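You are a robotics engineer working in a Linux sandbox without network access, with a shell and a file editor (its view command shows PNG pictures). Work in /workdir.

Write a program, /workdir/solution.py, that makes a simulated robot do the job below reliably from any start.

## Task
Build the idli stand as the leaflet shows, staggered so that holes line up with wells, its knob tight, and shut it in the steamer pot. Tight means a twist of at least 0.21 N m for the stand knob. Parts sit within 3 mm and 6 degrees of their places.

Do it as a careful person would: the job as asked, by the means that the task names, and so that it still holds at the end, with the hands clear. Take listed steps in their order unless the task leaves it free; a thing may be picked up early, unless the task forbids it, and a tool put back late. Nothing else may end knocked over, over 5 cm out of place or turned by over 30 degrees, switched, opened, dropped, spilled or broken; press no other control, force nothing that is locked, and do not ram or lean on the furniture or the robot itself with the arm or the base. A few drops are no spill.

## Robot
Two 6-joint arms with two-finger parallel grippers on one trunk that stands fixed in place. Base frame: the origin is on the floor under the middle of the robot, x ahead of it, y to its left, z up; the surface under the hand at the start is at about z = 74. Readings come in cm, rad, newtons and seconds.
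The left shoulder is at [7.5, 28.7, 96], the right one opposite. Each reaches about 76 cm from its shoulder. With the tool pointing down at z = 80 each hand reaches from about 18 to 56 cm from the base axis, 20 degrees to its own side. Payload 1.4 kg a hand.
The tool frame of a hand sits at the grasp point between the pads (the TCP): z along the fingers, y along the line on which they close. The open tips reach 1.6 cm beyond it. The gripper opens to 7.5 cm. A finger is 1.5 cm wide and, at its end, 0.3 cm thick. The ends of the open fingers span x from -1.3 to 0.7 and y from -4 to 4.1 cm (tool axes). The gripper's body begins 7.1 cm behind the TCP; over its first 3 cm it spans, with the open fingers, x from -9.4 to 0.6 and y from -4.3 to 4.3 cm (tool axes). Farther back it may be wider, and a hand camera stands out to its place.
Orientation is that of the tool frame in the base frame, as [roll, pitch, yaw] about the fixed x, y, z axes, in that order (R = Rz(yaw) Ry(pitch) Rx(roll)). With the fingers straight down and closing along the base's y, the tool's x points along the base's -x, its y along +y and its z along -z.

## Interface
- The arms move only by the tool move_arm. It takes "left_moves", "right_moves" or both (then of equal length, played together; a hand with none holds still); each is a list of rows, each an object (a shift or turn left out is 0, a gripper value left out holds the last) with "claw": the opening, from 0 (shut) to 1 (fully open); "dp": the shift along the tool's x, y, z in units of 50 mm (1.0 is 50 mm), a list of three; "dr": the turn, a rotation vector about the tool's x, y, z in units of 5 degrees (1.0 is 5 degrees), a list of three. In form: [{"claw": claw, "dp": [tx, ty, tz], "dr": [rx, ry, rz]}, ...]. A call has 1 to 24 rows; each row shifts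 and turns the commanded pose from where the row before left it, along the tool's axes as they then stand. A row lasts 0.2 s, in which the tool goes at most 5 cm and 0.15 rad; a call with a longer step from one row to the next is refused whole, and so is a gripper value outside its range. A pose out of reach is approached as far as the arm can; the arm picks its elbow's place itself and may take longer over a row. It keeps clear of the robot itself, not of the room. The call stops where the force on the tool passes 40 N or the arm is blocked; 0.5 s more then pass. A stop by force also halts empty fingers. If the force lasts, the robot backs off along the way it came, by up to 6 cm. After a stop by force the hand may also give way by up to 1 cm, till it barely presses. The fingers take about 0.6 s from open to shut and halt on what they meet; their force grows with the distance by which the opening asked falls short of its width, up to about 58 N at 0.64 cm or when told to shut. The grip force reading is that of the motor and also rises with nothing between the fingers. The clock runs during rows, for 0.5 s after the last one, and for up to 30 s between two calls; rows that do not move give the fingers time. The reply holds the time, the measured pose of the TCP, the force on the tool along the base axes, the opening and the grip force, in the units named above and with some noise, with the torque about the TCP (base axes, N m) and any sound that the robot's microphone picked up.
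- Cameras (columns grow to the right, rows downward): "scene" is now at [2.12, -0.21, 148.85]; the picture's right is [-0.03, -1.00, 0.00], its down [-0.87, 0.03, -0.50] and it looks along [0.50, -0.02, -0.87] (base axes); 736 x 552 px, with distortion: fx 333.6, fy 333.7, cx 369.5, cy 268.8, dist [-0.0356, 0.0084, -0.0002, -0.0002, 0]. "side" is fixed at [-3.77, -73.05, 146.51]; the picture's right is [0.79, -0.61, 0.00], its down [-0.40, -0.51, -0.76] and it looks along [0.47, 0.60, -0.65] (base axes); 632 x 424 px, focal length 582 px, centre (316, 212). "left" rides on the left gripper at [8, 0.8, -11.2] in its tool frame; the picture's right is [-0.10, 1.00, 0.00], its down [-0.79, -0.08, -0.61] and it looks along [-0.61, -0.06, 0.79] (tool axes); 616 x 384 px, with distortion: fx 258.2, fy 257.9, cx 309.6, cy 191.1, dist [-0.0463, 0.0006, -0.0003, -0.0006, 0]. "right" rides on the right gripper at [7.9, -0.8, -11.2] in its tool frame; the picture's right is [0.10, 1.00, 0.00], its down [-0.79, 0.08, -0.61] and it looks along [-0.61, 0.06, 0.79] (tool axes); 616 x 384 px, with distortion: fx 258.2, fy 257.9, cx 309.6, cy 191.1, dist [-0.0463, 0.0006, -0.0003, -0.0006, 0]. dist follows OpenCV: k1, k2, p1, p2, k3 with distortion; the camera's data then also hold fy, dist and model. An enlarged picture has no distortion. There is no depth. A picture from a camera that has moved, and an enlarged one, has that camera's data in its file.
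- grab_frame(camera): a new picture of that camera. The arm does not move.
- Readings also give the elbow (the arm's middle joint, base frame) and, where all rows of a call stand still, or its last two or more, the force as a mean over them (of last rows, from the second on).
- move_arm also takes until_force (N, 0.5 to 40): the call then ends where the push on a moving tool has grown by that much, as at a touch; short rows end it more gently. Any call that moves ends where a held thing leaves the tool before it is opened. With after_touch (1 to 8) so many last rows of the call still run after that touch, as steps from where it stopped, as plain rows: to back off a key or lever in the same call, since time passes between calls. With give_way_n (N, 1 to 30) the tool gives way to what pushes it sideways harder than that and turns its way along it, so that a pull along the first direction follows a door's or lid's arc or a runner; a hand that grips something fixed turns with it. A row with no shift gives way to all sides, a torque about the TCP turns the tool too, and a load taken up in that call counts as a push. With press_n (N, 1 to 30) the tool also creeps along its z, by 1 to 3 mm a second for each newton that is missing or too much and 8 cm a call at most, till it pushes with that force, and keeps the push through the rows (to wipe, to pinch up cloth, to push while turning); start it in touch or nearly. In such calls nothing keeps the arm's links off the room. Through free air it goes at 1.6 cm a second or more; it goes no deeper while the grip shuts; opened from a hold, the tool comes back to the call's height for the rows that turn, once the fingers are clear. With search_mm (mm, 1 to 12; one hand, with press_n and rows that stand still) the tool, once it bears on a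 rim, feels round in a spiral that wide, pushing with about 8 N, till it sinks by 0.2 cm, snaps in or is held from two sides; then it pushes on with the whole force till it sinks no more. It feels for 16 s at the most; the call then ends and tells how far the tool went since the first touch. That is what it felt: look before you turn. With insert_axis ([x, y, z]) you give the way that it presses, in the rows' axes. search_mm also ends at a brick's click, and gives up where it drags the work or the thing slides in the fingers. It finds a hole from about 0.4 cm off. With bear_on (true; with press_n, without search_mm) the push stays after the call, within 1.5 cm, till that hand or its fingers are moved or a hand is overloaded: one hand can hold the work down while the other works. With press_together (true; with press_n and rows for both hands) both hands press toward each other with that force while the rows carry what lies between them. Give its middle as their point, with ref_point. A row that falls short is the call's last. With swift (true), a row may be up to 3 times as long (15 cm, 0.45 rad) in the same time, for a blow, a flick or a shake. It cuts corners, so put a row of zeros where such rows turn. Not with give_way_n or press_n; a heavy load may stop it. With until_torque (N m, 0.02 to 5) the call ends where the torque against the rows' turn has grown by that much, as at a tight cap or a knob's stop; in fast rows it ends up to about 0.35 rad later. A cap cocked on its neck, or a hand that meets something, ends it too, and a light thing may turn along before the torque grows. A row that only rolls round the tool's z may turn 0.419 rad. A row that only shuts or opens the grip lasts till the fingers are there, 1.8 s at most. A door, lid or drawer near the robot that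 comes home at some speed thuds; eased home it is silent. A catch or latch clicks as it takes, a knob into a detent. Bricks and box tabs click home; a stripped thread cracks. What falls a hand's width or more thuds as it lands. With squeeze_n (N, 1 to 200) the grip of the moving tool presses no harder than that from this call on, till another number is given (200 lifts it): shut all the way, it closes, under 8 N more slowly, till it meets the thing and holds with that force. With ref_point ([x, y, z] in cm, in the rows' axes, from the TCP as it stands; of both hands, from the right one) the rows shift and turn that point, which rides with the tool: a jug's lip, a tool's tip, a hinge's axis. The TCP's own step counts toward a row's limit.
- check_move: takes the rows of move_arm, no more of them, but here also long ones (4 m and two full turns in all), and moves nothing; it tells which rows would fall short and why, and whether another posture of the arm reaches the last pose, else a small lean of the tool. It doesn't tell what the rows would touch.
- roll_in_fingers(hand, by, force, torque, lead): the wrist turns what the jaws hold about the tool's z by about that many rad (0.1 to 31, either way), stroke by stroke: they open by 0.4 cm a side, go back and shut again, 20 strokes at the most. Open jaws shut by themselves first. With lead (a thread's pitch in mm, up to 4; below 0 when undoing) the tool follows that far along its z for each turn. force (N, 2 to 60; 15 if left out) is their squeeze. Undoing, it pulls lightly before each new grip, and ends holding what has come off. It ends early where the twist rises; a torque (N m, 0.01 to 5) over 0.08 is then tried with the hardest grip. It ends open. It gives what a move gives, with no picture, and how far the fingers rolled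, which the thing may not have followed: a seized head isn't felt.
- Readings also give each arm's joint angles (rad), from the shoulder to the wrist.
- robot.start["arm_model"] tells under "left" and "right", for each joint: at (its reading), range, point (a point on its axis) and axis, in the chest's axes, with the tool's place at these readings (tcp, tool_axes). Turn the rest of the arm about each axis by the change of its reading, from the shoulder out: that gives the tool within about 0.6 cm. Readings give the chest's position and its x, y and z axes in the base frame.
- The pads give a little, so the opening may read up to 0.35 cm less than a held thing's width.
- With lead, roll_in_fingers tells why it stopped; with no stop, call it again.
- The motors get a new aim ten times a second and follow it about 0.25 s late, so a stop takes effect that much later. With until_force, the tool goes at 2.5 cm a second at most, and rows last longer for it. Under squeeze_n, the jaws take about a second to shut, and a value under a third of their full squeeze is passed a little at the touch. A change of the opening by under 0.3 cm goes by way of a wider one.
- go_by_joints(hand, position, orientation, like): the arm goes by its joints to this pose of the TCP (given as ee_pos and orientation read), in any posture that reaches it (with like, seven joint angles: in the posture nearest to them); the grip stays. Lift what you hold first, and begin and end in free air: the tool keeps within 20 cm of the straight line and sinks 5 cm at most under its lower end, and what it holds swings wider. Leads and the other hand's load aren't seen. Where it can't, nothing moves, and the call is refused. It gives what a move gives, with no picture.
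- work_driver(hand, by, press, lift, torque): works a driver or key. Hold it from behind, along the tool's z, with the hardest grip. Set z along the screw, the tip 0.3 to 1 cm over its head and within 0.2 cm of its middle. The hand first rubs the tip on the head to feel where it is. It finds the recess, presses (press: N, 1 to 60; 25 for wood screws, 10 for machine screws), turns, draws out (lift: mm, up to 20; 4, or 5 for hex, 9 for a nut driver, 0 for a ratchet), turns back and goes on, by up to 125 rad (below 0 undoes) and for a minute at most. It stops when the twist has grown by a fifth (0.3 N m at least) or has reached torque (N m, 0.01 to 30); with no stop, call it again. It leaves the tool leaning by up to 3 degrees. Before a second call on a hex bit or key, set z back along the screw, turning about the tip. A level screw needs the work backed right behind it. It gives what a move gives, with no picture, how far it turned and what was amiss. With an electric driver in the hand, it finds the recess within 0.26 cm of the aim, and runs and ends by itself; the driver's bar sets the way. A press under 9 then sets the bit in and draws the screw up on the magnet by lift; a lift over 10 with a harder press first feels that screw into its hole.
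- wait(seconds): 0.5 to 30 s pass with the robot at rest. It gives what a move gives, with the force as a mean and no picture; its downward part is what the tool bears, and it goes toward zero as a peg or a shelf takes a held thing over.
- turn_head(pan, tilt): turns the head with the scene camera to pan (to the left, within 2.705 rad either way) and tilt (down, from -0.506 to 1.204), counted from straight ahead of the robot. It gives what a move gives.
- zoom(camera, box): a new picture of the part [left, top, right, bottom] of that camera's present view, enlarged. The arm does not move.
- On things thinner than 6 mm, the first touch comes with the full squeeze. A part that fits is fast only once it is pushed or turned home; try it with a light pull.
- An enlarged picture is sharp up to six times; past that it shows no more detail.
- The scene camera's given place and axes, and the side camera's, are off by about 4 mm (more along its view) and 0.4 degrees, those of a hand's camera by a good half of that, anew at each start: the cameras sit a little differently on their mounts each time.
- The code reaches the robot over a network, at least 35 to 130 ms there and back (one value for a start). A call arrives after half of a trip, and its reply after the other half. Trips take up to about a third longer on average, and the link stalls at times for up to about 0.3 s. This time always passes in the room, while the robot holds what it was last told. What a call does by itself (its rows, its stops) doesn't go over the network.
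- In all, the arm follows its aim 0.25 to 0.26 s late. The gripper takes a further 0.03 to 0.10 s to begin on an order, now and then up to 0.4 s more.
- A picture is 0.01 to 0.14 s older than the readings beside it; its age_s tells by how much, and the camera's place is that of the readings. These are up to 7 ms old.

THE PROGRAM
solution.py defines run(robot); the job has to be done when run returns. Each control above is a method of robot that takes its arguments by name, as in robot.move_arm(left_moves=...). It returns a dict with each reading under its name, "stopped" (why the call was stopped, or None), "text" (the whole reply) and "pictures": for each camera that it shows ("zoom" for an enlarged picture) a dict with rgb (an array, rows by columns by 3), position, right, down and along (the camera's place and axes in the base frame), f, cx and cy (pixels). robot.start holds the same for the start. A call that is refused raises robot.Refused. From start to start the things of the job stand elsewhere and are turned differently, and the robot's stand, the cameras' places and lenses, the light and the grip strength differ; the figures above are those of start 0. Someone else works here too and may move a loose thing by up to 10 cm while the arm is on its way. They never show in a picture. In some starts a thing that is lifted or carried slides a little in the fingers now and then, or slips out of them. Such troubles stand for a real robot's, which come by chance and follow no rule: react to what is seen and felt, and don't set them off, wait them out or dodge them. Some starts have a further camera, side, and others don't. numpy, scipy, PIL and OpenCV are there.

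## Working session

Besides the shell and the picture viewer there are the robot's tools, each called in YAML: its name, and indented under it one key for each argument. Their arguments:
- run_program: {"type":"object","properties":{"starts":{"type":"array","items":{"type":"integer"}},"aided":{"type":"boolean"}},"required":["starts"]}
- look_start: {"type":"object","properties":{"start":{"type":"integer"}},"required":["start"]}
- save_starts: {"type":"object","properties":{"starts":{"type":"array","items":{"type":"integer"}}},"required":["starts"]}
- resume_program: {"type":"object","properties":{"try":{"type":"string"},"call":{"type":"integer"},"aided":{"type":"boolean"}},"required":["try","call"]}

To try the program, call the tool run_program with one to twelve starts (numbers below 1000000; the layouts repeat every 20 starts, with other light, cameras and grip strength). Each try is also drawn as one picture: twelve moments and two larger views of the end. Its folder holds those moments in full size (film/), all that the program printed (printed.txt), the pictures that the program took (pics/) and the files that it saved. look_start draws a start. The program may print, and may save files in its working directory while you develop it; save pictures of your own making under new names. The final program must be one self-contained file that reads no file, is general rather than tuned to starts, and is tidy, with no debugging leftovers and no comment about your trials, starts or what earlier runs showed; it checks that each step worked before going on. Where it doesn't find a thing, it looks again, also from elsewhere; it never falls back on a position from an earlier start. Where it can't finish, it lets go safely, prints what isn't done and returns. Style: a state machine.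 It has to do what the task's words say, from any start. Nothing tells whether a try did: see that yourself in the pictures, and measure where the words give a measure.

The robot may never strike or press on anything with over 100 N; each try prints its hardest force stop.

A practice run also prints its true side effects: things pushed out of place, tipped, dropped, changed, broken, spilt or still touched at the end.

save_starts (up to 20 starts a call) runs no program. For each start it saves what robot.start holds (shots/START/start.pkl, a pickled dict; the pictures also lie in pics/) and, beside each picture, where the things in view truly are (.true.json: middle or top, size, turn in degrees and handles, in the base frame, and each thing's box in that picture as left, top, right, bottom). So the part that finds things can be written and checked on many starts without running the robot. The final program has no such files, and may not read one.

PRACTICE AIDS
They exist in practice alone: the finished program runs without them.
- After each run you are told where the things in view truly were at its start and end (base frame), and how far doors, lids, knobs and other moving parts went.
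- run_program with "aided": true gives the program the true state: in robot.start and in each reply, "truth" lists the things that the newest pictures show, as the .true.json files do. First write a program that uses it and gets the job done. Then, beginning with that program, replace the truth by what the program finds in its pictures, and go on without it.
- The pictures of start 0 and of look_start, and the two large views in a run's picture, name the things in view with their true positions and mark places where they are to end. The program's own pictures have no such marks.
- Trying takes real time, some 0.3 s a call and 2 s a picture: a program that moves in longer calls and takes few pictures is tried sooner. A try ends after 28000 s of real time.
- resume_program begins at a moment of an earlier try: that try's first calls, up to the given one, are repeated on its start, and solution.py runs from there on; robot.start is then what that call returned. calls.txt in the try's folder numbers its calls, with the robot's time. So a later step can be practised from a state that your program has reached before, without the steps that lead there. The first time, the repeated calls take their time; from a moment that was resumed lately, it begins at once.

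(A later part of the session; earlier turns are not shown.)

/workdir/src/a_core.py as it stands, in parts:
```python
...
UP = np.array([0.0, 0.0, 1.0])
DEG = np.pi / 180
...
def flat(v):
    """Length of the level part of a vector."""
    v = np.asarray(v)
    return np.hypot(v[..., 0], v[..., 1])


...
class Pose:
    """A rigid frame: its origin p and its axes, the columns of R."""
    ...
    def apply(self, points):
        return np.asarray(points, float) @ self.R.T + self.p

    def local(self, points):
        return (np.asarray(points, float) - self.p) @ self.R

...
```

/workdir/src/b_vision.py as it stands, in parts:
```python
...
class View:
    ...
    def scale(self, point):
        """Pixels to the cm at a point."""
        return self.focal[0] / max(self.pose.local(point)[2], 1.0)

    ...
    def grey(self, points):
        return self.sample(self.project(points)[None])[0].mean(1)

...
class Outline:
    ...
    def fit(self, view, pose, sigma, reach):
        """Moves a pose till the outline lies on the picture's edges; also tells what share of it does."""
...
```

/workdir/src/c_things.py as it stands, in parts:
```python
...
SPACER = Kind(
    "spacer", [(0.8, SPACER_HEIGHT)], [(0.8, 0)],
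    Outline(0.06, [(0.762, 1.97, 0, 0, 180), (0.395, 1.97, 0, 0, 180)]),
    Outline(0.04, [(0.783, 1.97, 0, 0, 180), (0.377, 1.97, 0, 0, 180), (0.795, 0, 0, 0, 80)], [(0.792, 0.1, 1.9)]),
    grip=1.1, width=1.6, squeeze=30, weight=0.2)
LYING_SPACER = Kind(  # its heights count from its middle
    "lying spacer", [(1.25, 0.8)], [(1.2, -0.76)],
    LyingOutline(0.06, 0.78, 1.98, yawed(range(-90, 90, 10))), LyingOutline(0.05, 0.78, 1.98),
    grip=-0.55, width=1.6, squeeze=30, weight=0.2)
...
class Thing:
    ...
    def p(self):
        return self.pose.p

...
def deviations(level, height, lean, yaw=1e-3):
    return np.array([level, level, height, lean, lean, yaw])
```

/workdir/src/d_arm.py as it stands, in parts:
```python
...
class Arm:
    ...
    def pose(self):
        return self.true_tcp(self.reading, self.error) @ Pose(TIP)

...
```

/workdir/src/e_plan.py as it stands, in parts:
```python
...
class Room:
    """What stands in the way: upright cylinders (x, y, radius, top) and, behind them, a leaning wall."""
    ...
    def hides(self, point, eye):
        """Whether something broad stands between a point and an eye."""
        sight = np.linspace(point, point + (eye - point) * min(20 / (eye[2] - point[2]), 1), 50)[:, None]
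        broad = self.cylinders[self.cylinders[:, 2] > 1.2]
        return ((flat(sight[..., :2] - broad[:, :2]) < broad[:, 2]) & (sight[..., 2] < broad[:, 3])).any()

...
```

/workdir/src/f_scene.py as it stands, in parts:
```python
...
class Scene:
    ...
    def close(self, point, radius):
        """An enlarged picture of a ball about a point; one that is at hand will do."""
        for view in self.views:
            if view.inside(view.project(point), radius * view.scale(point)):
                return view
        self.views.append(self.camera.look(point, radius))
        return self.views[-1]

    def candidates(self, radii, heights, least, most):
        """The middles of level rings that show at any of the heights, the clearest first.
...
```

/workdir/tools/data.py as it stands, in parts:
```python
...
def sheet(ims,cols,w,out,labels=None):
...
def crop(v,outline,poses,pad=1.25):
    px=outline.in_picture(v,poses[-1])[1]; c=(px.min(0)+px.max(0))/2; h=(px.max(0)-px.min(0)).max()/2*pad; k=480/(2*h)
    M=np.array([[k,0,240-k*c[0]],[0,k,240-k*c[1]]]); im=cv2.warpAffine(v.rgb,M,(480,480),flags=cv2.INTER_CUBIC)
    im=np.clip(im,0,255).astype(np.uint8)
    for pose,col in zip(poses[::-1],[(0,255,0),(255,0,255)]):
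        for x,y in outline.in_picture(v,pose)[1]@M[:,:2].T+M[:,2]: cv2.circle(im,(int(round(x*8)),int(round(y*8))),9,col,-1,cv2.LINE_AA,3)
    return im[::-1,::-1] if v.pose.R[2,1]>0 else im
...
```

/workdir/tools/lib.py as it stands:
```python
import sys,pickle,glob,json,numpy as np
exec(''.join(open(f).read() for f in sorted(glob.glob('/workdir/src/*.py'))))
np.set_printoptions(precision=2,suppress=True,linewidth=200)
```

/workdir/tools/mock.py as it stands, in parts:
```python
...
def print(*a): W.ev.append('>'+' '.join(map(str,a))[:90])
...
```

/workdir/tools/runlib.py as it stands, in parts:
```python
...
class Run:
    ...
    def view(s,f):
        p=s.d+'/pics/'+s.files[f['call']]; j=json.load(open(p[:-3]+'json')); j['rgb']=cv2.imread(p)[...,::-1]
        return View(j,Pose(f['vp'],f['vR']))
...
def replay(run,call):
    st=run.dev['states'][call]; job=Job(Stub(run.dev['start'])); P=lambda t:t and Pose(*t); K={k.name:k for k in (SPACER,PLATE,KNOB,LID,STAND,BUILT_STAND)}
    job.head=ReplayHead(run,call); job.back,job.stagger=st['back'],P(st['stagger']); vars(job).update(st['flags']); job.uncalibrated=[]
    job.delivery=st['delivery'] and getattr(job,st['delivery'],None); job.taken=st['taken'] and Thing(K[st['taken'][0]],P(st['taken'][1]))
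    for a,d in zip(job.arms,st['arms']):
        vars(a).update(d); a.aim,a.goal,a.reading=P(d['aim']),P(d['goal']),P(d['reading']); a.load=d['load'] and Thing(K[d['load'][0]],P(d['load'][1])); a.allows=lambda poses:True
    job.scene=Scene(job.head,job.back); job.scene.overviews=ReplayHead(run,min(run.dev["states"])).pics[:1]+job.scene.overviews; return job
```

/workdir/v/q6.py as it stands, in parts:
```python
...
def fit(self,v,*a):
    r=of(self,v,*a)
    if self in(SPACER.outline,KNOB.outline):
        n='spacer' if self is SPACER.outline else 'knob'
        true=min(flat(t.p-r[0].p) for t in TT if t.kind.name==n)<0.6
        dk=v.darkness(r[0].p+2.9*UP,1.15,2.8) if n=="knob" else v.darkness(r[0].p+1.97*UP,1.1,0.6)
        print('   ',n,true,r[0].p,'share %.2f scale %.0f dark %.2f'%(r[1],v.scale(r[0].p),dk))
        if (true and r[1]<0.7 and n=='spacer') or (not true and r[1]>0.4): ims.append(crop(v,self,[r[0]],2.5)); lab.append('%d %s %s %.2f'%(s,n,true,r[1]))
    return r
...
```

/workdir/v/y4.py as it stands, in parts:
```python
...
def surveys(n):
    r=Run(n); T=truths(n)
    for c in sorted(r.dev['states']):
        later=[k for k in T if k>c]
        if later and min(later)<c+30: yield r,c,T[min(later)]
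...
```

```bash
cd /workdir && cat tools/mock.py tools/data.py
```

```text
"""logic test without pictures: perfect arm, perfect vision"""
exec(open('/workdir/tools/lib.py').read())
import time as _t, types
NAMES={'idli stand':STAND,'spacer sleeve':SPACER,'idli plate':PLATE,'stand knob':KNOB,'steamer lid':LID,'steamer pot':POT}
class Refused(Exception): pass
class World:
    def __init__(s,n):
        s.start=pickle.load(open(f'/workdir/shots/{n}/start.pkl','rb')); s.Refused=Refused
        T={}
        for f in glob.glob(f'/workdir/shots/{n}/pics/*.true.json'):
            for t in json.load(open(f))['things']: T[(t['name'],*t['centre'])]=t
        s.T=list(T.values())
        s.loose=[Thing(NAMES[t['name']],Pose([*t['centre'][:2],t['foot_top_z'][1]-HUB_HEIGHT if t['name']=='idli plate' else min(t['foot_top_z'][0],74.4)],rot_z((t['yaw']+30*(t['name']=='idli plate'))*DEG))) for t in s.T if t['name'] in NAMES]
        g=lambda k:[t for t in s.loose if t.kind is k]
        s.stand,s.pot,s.lid=g(STAND)[0],g(POT)[0],g(LID)[0]; s.lid.pose.p[2]=74
        s.missing=4-len(g(SPACER))
        for i in range(s.missing): s.loose.append(Thing(SPACER,Pose(s.lid.p+[3,2,0])))
        s.on=[]; s.held={}; s.time=0; s.screwed=0; s.ev=[]; s.hook=None
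        s.cmd={a:Pose(s.start[a+'_ee_pos'],Rotation.from_euler('xyz',s.start[a+'_orientation']).as_matrix()) for a in('left','right')}
        s.w={'left':7.5,'right':7.5}; s.gripknob=False; s.press=False
    def reply(s):
        r=dict(stopped=None,text='')
        for a,c in s.cmd.items():
            r.update({a+'_ee_pos':c.p,a+'_orientation':Rotation.from_matrix(c.R).as_euler('xyz'),a+'_gripper_width':s.w[a],a+'_force':[0,0,0],a+'_wrist_torque':[0,0,0.48 if s.job.arms[a=='right'].weight<-10 else 0.07],a+'_joint angles':[0]*7})
        return r
    def turn_head(s,**k): pass
    def check_move(s,**k): return dict(text='ok')
    def move_arm(s,left_moves=None,right_moves=None,**k):
        a='left' if left_moves else 'right'; rows=left_moves or right_moves; arm=s.job.arms[a=='right']; s.time+=0.6+0.2*len(rows); assert len(rows)<=24
        for r in rows:
            dp=np.array(r.get('dp',[0,0,0.]))*5; dr=np.array(r.get('dr',[0,0,0.]))*5*DEG; assert np.linalg.norm(dp)<=5 and np.linalg.norm(dr)<=.15
            old=s.cmd[a]; s.cmd[a]=old@Pose(dp,from_rotvec(dr)); q=arm_joints(arm.base,s.cmd[a]); m=min((q-JOINT_LOW).min(),(JOINT_HIGH-q).min())
            if m<-0.01: s.ev.append('JOINT LIMIT %s %s'%(a,np.round(q,2)))
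            tip=arm.true_tcp(s.cmd[a],arm.error)@Pose(TIP)
            if s.gripknob:
                d=-wrap(bearing(s.cmd[a].R[:,1])-bearing(old.R[:,1])); s.screwed+=d
                if s.screwed>12*np.pi:
                    for t in s.on: t.pose.R=rot_z(-d)@t.pose.R
            if 'claw' in r:
                s.time+=0.6
                if r['claw']==0 and a not in s.held:
                    c=[t for t in s.loose+s.on if t.kind is not POT and np.linalg.norm(t.pose.apply(t.kind.grip*UP)-tip.p)<1.3]
                    t=c[0] if c else None; s.w[a]=t.kind.width-0.15 if t else 0
                    if t and t.kind is KNOB and t in s.on:
                        if s.job.tight or s.job.state_name=='pick': t=s.stand
                        else: s.gripknob=True; t=None
                    if t: s.held[a]=[(x,tip.inverse()@x.pose) for x in [t]+(s.on if t is s.stand else [])]
                elif r['claw']>0:
                    s.w[a]=r['claw']*7.5; s.gripknob=False
                    if a in s.held:
                        t=s.held.pop(a)[0][0]; z=t.p[2]
                        if t is s.stand:
                            f=74+0.4*(flat(t.p-s.pot.p)<1)
                            for x in [t]+s.on: x.pose.p[2]+=f-z
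                        elif flat(t.p-s.stand.p)<0.4 and t is not s.lid:
                            if t not in s.on:
                                t.pose.p[2]=75.6+sum(x.kind.body[-1][1] for x in s.on); s.loose.remove(t); s.on.append(t)
                        elif t.kind is not PLATE: t.pose.p[2]=74+14.7*(flat(t.p-s.pot.p)<1)
                        t.pose.R=rot_z(t.pose.yaw)
                        s.ev.append('%s%s t%.0f drop%.1f%s'%(a[0],t.kind.name[:5],stance(arm,tip)[4]/DEG,z-t.p[2],'' if t in s.on or flat(t.p-s.pot.p)<1 else ' ASIDE%s'%np.round(t.p[:2])))
                        if s.hook: s.hook(s)
            if a in s.held:
                tp=arm.pose if False else tip
                for x,h in s.held[a]: x.pose=tp@h
        return s.reply()
Arm.most_press=lambda self,pose:24
Arm.aim_for=lambda self,pose,*a: arm_frames(self.base,self.joints_for(pose.nudged(self.trim)))[-1]
def scene_init(self,head,back=None):
    w=W; w.time+=4; self.back=back or 75; self.eye=np.array([2,0,149.]); self.overviews=[None]
    held=[x for h in w.held.values() for x,_ in h]; cp=lambda t:Thing(t.kind,Pose(t.p,t.pose.R)); L=[t for t in w.loose if t not in held]
    self.pot=cp(w.pot); self.lid=cp(w.lid) if w.lid in L else None; self.stand=cp(w.stand) if w.stand in L else None
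    self.covered=bool(self.lid and self.lid.p[2]>80); on=w.on if self.stand else []
    pl=[t for t in on if t.kind is PLATE]; self.tiers=len(pl); self.top_plate=cp(pl[-1]) if pl else None
    self.top_spacer=bool(on) and on[-1].kind is SPACER; self.top_knob=cp(on[-1]) if on and on[-1].kind is KNOB else None
    self.plates=[cp(t) for t in L if t.kind is PLATE]; self.spacers=[]; self.knob=None
    self.handles=[Thing(POT_HANDLE,Pose(self.pot.p+9.8*heading(w.pot.pose.yaw+t+sd))) for t in(0,np.pi) for sd in(-.2,.2)]
    rm=self.room()
    for t in L:
        if t.kind in(SPACER,KNOB) and not rm.hides(t.p+t.kind.body[0][1]*UP,self.eye) and not(self.lid and flat(t.p-self.lid.p)<9.3):
            if t.kind is SPACER: self.spacers.append(cp(t))
            else: self.knob=cp(t)
    W.seen=self
Scene.__init__=scene_init; Scene.levelling=lambda s:Pose(np.zeros(3)); Scene.gather=lambda s,*a:None
class FC:
    CORNER,CELL=Chart.CORNER,Chart.CELL
    def __init__(s,v): pass
    def bare_table(s,seeds,speck):
        P=s.CORNER+(2*np.moveaxis(np.indices((450,700)),0,-1)+.5)*.1; o=W.pot0-[54.7,-27]
        m=(P[...,0]>23.5+o[0])&(P[...,1]>-62+o[1])&(P[...,1]<48+o[1])
        for t in W.T:
            if 'tray' in t['name']:
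                l=(P-t['centre'][:2])@rot_z(t['yaw']*DEG)[:2,:2]; m&=(abs(l)>np.array(t['size'][:2])/2+.5).any(-1)
        for t in W.seen.things:
            for x,y,r,top in t.cylinders():
                for z in np.linspace(74,top,4): k=75/(149-z); m&=flat(P-([2,0]+(np.array([x,y])-[2,0])*k))>r*k+.4
        return m
Chart=FC
Head.look=lambda s,*a:None; Head.correct=lambda s,b:None
def cal(self):
    arm=self.uncalibrated.pop(0)
    for pose,_ in calibration_views(arm,self.scene): self.travel(arm,pose); W.time+=1
    self.park(arm); return self.calibrate if self.uncalibrated else self.look
Job.calibrate=cal
def sight(self,arm,thing):
    W.time+=.8
    if thing.kind is BUILT_STAND: return thing.pose
    t=min([t for t in W.loose+W.on if t.kind is thing.kind],key=lambda t:np.linalg.norm(t.p-thing.p)); return Pose(t.p,t.pose.R)
Job.sight=sight; Job.track=lambda s,a,v:True; Job.confirm=lambda s,*a:None; Job.find_rod=lambda s,a:W.stand.p+ROD_TOP*UP
def named(n):
    f=getattr(Job,n)
    def g(self): self.state_name=n; return f(self)
    g.__name__=n; setattr(Job,n,g)
for _n in('pick','reach_knob'): named(_n)
_init=Job.__init__
def init(s,r): _init(s,r); r.job=s
Job.__init__=init
_print=print
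def print(*a): W.ev.append('>'+' '.join(map(str,a))[:90])
def trial(n,hook=None,tag=''):
    global W
    W=World(n); W.hook=hook; W.pot0=W.pot.p[:2].copy(); t0=_t.process_time(); run(W)
    _print(n,tag,'sim %.0f cpu %.0f'%(W.time,_t.process_time()-t0),'stroke',W.job.stroke and (W.job.stroke.arm.side[0],round(W.job.stroke.angle/DEG),round(W.job.stroke.tilt/DEG)),' | '.join(W.ev[:40]),flush=True)
if __name__=='__main__':
    for n in sys.argv[1:]: trial(int(n))
exec(open('/workdir/tools/lib.py').read())
STARTS=[20,21,23,25,26,28,32,35]
def load(s): return pickle.load(open(f'/workdir/runs/017_start{s}/data.pkl','rb'))
def view_of(d,by=None):
    rgb=cv2.imdecode(d['png'],1) if 'png' in d else d['rgb']
    pose=Pose(d['p'],d['R'])
    return View(dict(rgb=rgb,f=d['f'],fy=d['fy'],cx=d['cx'],cy=d['cy'],dist=d['dist']),pose if by is None else by@pose)
def level_of(D):
    l=[d for d in D if d['tag']=='level'][0]; return Pose(l['p'],l['R'])
def sheet(ims,cols,w,out,labels=None):
    o=[]
    for i,im in enumerate(ims):
        im=np.clip(im,0,255).astype(np.uint8)
        if im.ndim==2: im=np.dstack([im]*3)
        s=w/im.shape[1]; im=cv2.resize(np.ascontiguousarray(im[...,::-1]),(w,int(im.shape[0]*s)),interpolation=cv2.INTER_AREA if s<1 else cv2.INTER_CUBIC)
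        if labels: cv2.putText(im,str(labels[i]),(4,16),0,0.5,(0,255,255),1)
        o.append(im)
    rows=[]
    for i in range(0,len(o),cols):
        g=o[i:i+cols]; h=max(a.shape[0] for a in g); R=np.zeros((h,w*cols,3),np.uint8)
        for j,a in enumerate(g): R[:a.shape[0],j*w:j*w+w]=a
        rows.append(R)
    cv2.imwrite(out,np.vstack(rows))
def draw(v,outline,pose,im=None,col=(0,255,0),k=1):
    im=v.rgb.copy() if im is None else im
    for x,y in outline.in_picture(v,pose)[1]: cv2.circle(im,(int(round((x+.5)*k*8-4)),int(round((y+.5)*k*8-4))),10,col,-1,cv2.LINE_AA,3)
    return im
def crop(v,outline,poses,pad=1.25):
    px=outline.in_picture(v,poses[-1])[1]; c=(px.min(0)+px.max(0))/2; h=(px.max(0)-px.min(0)).max()/2*pad; k=480/(2*h)
    M=np.array([[k,0,240-k*c[0]],[0,k,240-k*c[1]]]); im=cv2.warpAffine(v.rgb,M,(480,480),flags=cv2.INTER_CUBIC)
    im=np.clip(im,0,255).astype(np.uint8)
    for pose,col in zip(poses[::-1],[(0,255,0),(255,0,255)]):
        for x,y in outline.in_picture(v,pose)[1]@M[:,:2].T+M[:,2]: cv2.circle(im,(int(round(x*8)),int(round(y*8))),9,col,-1,cv2.LINE_AA,3)
    return im[::-1,::-1] if v.pose.R[2,1]>0 else im
def best_level(s): return Pose(*pickle.load(open('/workdir/v/levels.pkl','rb'))[s])
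def scatter(x,y,xl,yl,title='',col=None,size=(300,300)):
    im=np.full((size[1],size[0],3),255,np.uint8); X=lambda v:int((v-xl[0])/(xl[1]-xl[0])*size[0]); Y=lambda v:int((yl[1]-v)/(yl[1]-yl[0])*size[1])
    cv2.line(im,(X(0),0),(X(0),size[1]),(180,)*3); cv2.line(im,(0,Y(0)),(size[0],Y(0)),(180,)*3); cv2.rectangle(im,(0,0),(size[0]-1,size[1]-1),(0,0,0))
    for i,(a,b) in enumerate(zip(x,y)): cv2.circle(im,(X(a),Y(b)),2,(0,0,200) if col is None else col[i],-1)
    cv2.putText(im,f'{title} y{yl}',(4,14),0,0.45,(0,0,0),1); return im
```

```bash
cd /workdir && cat v/y6.py v/y8.py v/t6.py v/y4.py; ls runs | tail -40
```

```text
exec(open('/workdir/v/y4.py').read().split("if __name__")[0])
cases=[]
for s,cs in ((81,(91,232)),(85,(241,)),(88,(228,)),(97,(186,)),(82,(87,)),(91,(93,))):
    for r,c,T in surveys(f'023_start{s}'):
        L=[np.array(t[1]) for t in T if t[0]=='spacer sleeve' and 60<t[3]<120]
        if c in cs or (not L and c==min(r.dev['states'])): cases.append((f'023_start{s}',r,c,L))
r=Run('022_start73'); cases.append(('022_start73',r,97,[]))
def feats(v,pose):
    e=pose.local(v.pose.p); a0=np.arctan2(e[1],e[2]); A=a0+np.linspace(-1.05,1.05,11); X=np.linspace(-.7,.7,7)
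    g=v.grey(pose.apply([[x,.78*np.sin(a),.78*np.cos(a)] for a in A for x in X])).reshape(11,7)
    return g.mean(1).std()/(g.mean()+10), (g-g.mean(1,keepdims=True)).std()/(g.mean()+10)
ims=[];lab=[]
for n,r,c,L in cases:
    job=replay(r,c); sc=job.scene; stand=sc.stand; sc.stand=None
    for k,m in enumerate(sc.candidates([.8,.95,1.1],[.9],.28,16)):
        v=max(sc.chart.views[1:],key=lambda v:min(*v.project(m),*(v.size-v.project(m))))
        pose,share=LYING_SPACER.outline.fit(v,Pose(m),deviations(.6,.05,.002,.1),1.6)
        true=any(flat(pose.p-q)<1 for q in L); f=feats(v,pose)
        if true or share>.55:
            print(n,c,k,'TRUE' if true else '    ',pose.p.round(1),round(pose.yaw/DEG),'share %.2f'%share,np.round(f,2))
            ims.append(crop(v,LYING_SPACER.outline,[pose],2.5)); lab.append('%d %.2f %.2f %.2f'%(true,share,*f))
sheet(ims,10,140,'v/a.png',lab)
exec(open('/workdir/v/y4.py').read().split("if __name__")[0])
import time
ims=[];lab=[]
def add(r,c,p,name,kind,drop):
    job=replay(r,c); sc=job.scene; H=job.head; p=np.array(p); t0=time.process_time(); sc.views=[]
    H.look=lambda point,radius: max(H.pics[1:4],key=lambda v:min(*v.project(point),*(v.size-v.project(point))))
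    sc.close=H.look
    sc.find_fallen(Thing(kind,Pose(drop+[93])))
    v=H.look(p,0)
    cpx=v.project(p); k=360/(34*v.scale(p)); M=np.array([[k,0,180-k*cpx[0]],[0,k,180-k*cpx[1]]])
    im=v.rgb.copy()
    for t in sc.things:
        if t.kind.outline: draw(v,t.kind.outline,t.pose,im,(0,255,0) if t not in sc.stack else (255,0,0))
    ims.append(cv2.warpAffine(im,M,(360,360),flags=cv2.INTER_CUBIC)); lab.append(name)
    print(name,p,'%.1fs'%(time.process_time()-t0),[(t.p.round(1),round(t.pose.lean/DEG)) for t in sc.plates if flat(t.p-p)<6],'lid',sc.lid and (sc.lid.p.round(1),round(sc.lid.pose.lean/DEG)),sc.covered)
for s,c,p,k,d in [(91,155,[40.1,-.9,75.4],PLATE,[44.2,-5]),(91,182,[36.4,-50.5,77.5],PLATE,[31,-46]),(91,303,[44.3,-38.1,93.2],LID,[43.4,-38.5]),(97,272,[42.9,-48.3,83.1],LID,[42.1,-48.6]),(81,256,[26.7,-59.3,77.8],LID,[41.6,-45.4])]:
    r=Run(f'023_start{s}'); c=min(r.dev['states'],key=lambda k:abs(k-c)); add(r,c,p,f'{s}/{c}',k,d)
r=Run('022_start64'); c=min(k for k in r.dev['states'] if k>251); add(r,c,[47.6,4.9,77.1],'64',PLATE,[45,-3])
sheet(ims,3,360,'v/a.png',lab)
exec(open('/workdir/tools/runlib.py').read())
for n in sys.argv[1:]:
    R=Run(n); out=[]
    for c in R.dev['states']:
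        try:
            j=replay(R,c); s=j.scene
            out.append('%d:t%d%s%s%s s%d%s%s'%(c,s.tiers,'S'*bool(s.top_spacer),'K'*bool(s.top_knob),'k'*bool(s.knob),len(s.spacers),'' if s.stand else ' nostand','' if s.lid else ' nolid'))
        except Exception as e: out.append('%d:%r'%(c,e))
    print(n,' | '.join(out),flush=True)
exec(open('/workdir/tools/runlib.py').read())
import re
def truths(n):
    out={}
    for l in open(f'/workdir/runs/{n}/log.txt'):
        if 'TRUTH' in l: out[int(l.split()[1])]=eval(l[l.index('['):])
    return out
def surveys(n):
    r=Run(n); T=truths(n)
    for c in sorted(r.dev['states']):
        later=[k for k in T if k>c]
        if later and min(later)<c+30: yield r,c,T[min(later)]
if __name__=='__main__':
    ims=[];lab=[]
    for s in (81,85,88,97):
        seen=set()
        for r,c,T in surveys(f'023_start{s}'):
            for t in T:
                if t[0]=='spacer sleeve' and 60<t[3]<120 and tuple(t[1]) not in seen:
                    seen.add(tuple(t[1])); H=ReplayHead(r,c); p=np.array(t[1])
                    for v in sorted([v for v in H.pics if v.inside(v.project(p),20)],key=lambda v:-v.focal[0])[:1]+[v for v in H.pics[1:4] if v.inside(v.project(p),20)][:1]:
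                        cpx=v.project(p); k=240/(7*v.scale(p)); M=np.array([[k,0,120-k*cpx[0]],[0,k,120-k*cpx[1]]])
                        ims.append(cv2.warpAffine(v.rgb,M,(240,240),flags=cv2.INTER_CUBIC)); lab.append(f'{s}/{c} y{t[2]:.0f} {v.scale(p):.0f}px')
    r=Run('022_start73'); print(sorted(r.dev['states']))
    sheet(ims,6,240,'v/a.png',lab)
015_start9
016_start9
017_start20
017_start21
017_start23
017_start25
017_start26
017_start28
017_start32
017_start35
018_start40
018_start42
018_start44
018_start47
019_start41
019_start43
019_start44
019_start45
019_start46
019_start47
020_start41
020_start43
020_start45
021_start1
021_start21
021_start41
022_start63
022_start64
022_start65
022_start66
022_start67
022_start73
022_start76
023_start79
023_start81
023_start82
023_start85
023_start88
023_start91
023_start97
```

```bash
cd /workdir && cat > v/z1.py <<'EOF'
exec(open('/workdir/v/y4.py').read().split("if __name__")[0])
import time
for s in (79,81,82,85,88,91,97):
    for r,c,T in surveys(f'023_start{s}'):
        L=[t for t in T if t[0]=='spacer sleeve' and 60<t[3]<120]
        t0=time.process_time(); job=replay(r,c); sc=job.scene
        ly=[t for t in sc.spacers if t.kind is LYING_SPACER]
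        if L or ly:
            print(s,c,'%.1fs'%(time.process_time()-t0),'true',[(t[1],round(t[2])) for t in L],'found',[(t.p.round(2),round(t.pose.yaw/DEG)) for t in ly],'upright',len(sc.spacers)-len(ly),'tiers',sc.tiers,sc.top_spacer,flush=True)
r=Run('022_start73'); sc=replay(r,97).scene; print([(t.kind.name,t.p.round(2),round(t.pose.yaw/DEG)) for t in sc.spacers])
EOF
time python3 v/z1.py
```

```text
81 91 2.6s true [([38.4, -16.2, 74.7], 159)] found [] upright 3 tiers 0 False
81 125 2.5s true [([38.4, -16.2, 74.7], 159)] found [] upright 2 tiers 0 True
81 155 2.6s true [([38.4, -16.2, 74.7], 159)] found [] upright 2 tiers 0 True
81 182 2.5s true [([41.7, -14.0, 75.2], -125), ([38.4, -16.2, 74.7], 159)] found [] upright 1 tiers 0 True
81 209 2.4s true [([41.7, -14.0, 75.2], -125), ([38.4, -16.2, 74.7], 159)] found [] upright 1 tiers 0 True
81 232 2.4s true [([41.7, -14.0, 75.2], -125), ([38.4, -16.2, 74.7], 159), ([43.1, -25.5, 74.7], -28)] found [] upright 0 tiers 0 True
81 256 2.3s true [([41.7, -14.0, 75.2], -125), ([38.4, -16.2, 74.7], 159), ([43.1, -25.5, 74.7], -28)] found [(array([ 38.18, -15.74,  74.96]), 69)] upright 0 tiers 0 True
85 241 2.6s true [([52.0, -8.3, 74.7], 119)] found [] upright 2 tiers 0 True
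85 269 2.6s true [([52.0, -8.3, 74.7], 119)] found [] upright 2 tiers 0 True
88 228 2.0s true [([22.3, -12.9, 74.7], -90)] found [(array([ 22.34, -12.8 ,  74.96]), 0)] upright 2 tiers 1 False
88 255 2.3s true [([22.3, -12.9, 74.7], -90)] found [(array([ 22.34, -12.8 ,  74.96]), 0)] upright 2 tiers 0 False
88 284 2.4s true [([22.3, -12.9, 74.7], -90)] found [(array([ 22.34, -12.8 ,  74.96]), 0)] upright 2 tiers 0 False
88 314 2.4s true [([22.3, -12.9, 74.7], -90), ([43.0, -14.0, 74.7], -40)] found [(array([ 22.34, -12.8 ,  74.96]), 0)] upright 1 tiers 0 False
88 342 2.4s true [([22.3, -12.9, 74.7], -90), ([43.0, -14.0, 74.7], -40)] found [(array([ 22.34, -12.8 ,  74.96]), 0)] upright 1 tiers 0 False
97 186 2.8s true [([40.0, -10.9, 74.7], 94)] found [(array([ 39.6 , -10.78,  74.96]), 4)] upright 1 tiers 0 True
97 215 3.2s true [([40.0, -10.9, 74.7], 94)] found [(array([ 39.61, -10.78,  74.96]), 4)] upright 2 tiers 0 True
97 244 2.7s true [([40.0, -10.9, 74.7], 94)] found [(array([ 39.61, -10.78,  74.96]), 4)] upright 2 tiers 0 True
97 272 2.8s true [([40.0, -10.9, 74.7], 94)] found [(array([ 39.6 , -10.78,  74.96]), 4)] upright 2 tiers 0 True
[('spacer', array([ 61.03, -10.51,  74.2 ]), 10), ('spacer', array([38.32, -9.97, 74.2 ]), 0), ('spacer', array([33.77, -4.42, 74.2 ]), 0)]
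real	2m14.774s
user	2m14.248s
sys	0m3.189s
```

```bash
cd /workdir && cat > v/z2.py <<'EOF'
exec(open('/workdir/v/y4.py').read().split("if __name__")[0])
ims=[];lab=[]
def stripe_of(view,pose):
    eye = pose.local(view.pose.p)
    angles = np.arctan2(eye[1], eye[2]) + np.linspace(-1.1, 1.1, 11)
    skin = [[x, 0.78 * np.sin(angle), 0.78 * np.cos(angle)] for angle in angles for x in np.linspace(-0.7, 0.7, 7)]
    greys = view.grey(pose.apply(skin)).reshape(11, 7) + 10
    across = greys.mean(1)
    return 1 - across[[0, -1]].max() / across.max(), (greys / across[:, None]).std()
for s,cs in ((81,(91,232,256)),(85,(241,)),(88,(342,)),(97,(186,))):
    for r,c,T in surveys(f'023_start{s}'):
        if c not in cs: continue
        L=[np.array(t[1]) for t in T if t[0]=='spacer sleeve' and 60<t[3]<120]
        job=replay(r,c); sc=job.scene; sc.spacers=[t for t in sc.spacers if t.kind is SPACER]
        C=list(sc.candidates([0.8, 0.95, 1.1], [0.9], 0.28, 40))
        for q in L:
            ks=[k for k,m in enumerate(C) if flat(m-q)<1.8]
            hid=Room(sc.things,sc.back).hides(q+.3*UP,sc.eye)
            m=C[ks[0]] if ks else q
            v=sc.close(m,3.5); guess=Pose(np.r_[m[:2],74.96])
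            pose,share=LYING_SPACER.outline.fit(v,guess,deviations(0.5, 0.02, 0.002, 0.1),1.6)
            print(s,c,q,'cands',ks,'of',len(C),'hidden',hid,'scale %.0f'%v.scale(m),pose.p.round(2),'share %.2f'%share,np.round(stripe_of(v,pose),2),'stand',sc.stand and sc.stand.p.round(1))
            ims.append(crop(v,LYING_SPACER.outline,[pose],3)); lab.append(f'{s}/{c}')
sheet(ims,6,240,'v/a.png',lab)
EOF
time python3 v/z2.py
```

```text
81 91 [ 38.4 -16.2  74.7] cands [2] of 15 hidden False scale 22 [ 37.91 -15.63  74.96] share 0.58 [0.01 0.06] stand [ 45.  -13.4  74. ]
81 232 [ 41.7 -14.   75.2] cands [14, 15] of 20 hidden False scale 22 [ 41.72 -13.66  74.97] share 0.85 [0.56 0.03] stand [ 45.  -13.4  74. ]
81 232 [ 38.4 -16.2  74.7] cands [2] of 20 hidden False scale 11 [ 37.85 -15.61  74.96] share 0.53 [0.   0.11] stand [ 45.  -13.4  74. ]
81 232 [ 43.1 -25.5  74.7] cands [1] of 20 hidden False scale 21 [ 42.6  -24.8   74.96] share 0.72 [0.01 0.06] stand [ 45.  -13.4  74. ]
81 256 [ 41.7 -14.   75.2] cands [13, 15] of 20 hidden False scale 22 [ 41.72 -13.66  74.97] share 0.84 [0.56 0.03] stand [ 45.  -13.4  74. ]
81 256 [ 38.4 -16.2  74.7] cands [2] of 20 hidden False scale 22 [ 38.18 -15.74  74.96] share 0.85 [0.35 0.05] stand [ 45.  -13.4  74. ]
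81 256 [ 43.1 -25.5  74.7] cands [1] of 20 hidden False scale 21 [ 42.6  -24.8   74.96] share 0.77 [0.   0.06] stand [ 45.  -13.4  74. ]
85 241 [52.  -8.3 74.7] cands [2] of 23 hidden False scale 22 [51.56 -8.31 74.96] share 0.42 [0.24 0.14] stand [57.1  1.8 74. ]
88 342 [ 22.3 -12.9  74.7] cands [0] of 12 hidden False scale 30 [ 22.34 -12.8   74.96] share 0.85 [0.45 0.01] stand None
88 342 [ 43.  -14.   74.7] cands [] of 12 hidden True scale 27 [ 43.8  -13.58  74.96] share 0.24 [0.   0.05] stand None
97 186 [ 40.  -10.9  74.7] cands [9] of 29 hidden False scale 26 [ 39.6  -10.78  74.96] share 0.80 [0.63 0.02] stand [ 46.9 -10.9  74. ]
real	0m18.237s
user	0m17.712s
sys	0m1.085s
```

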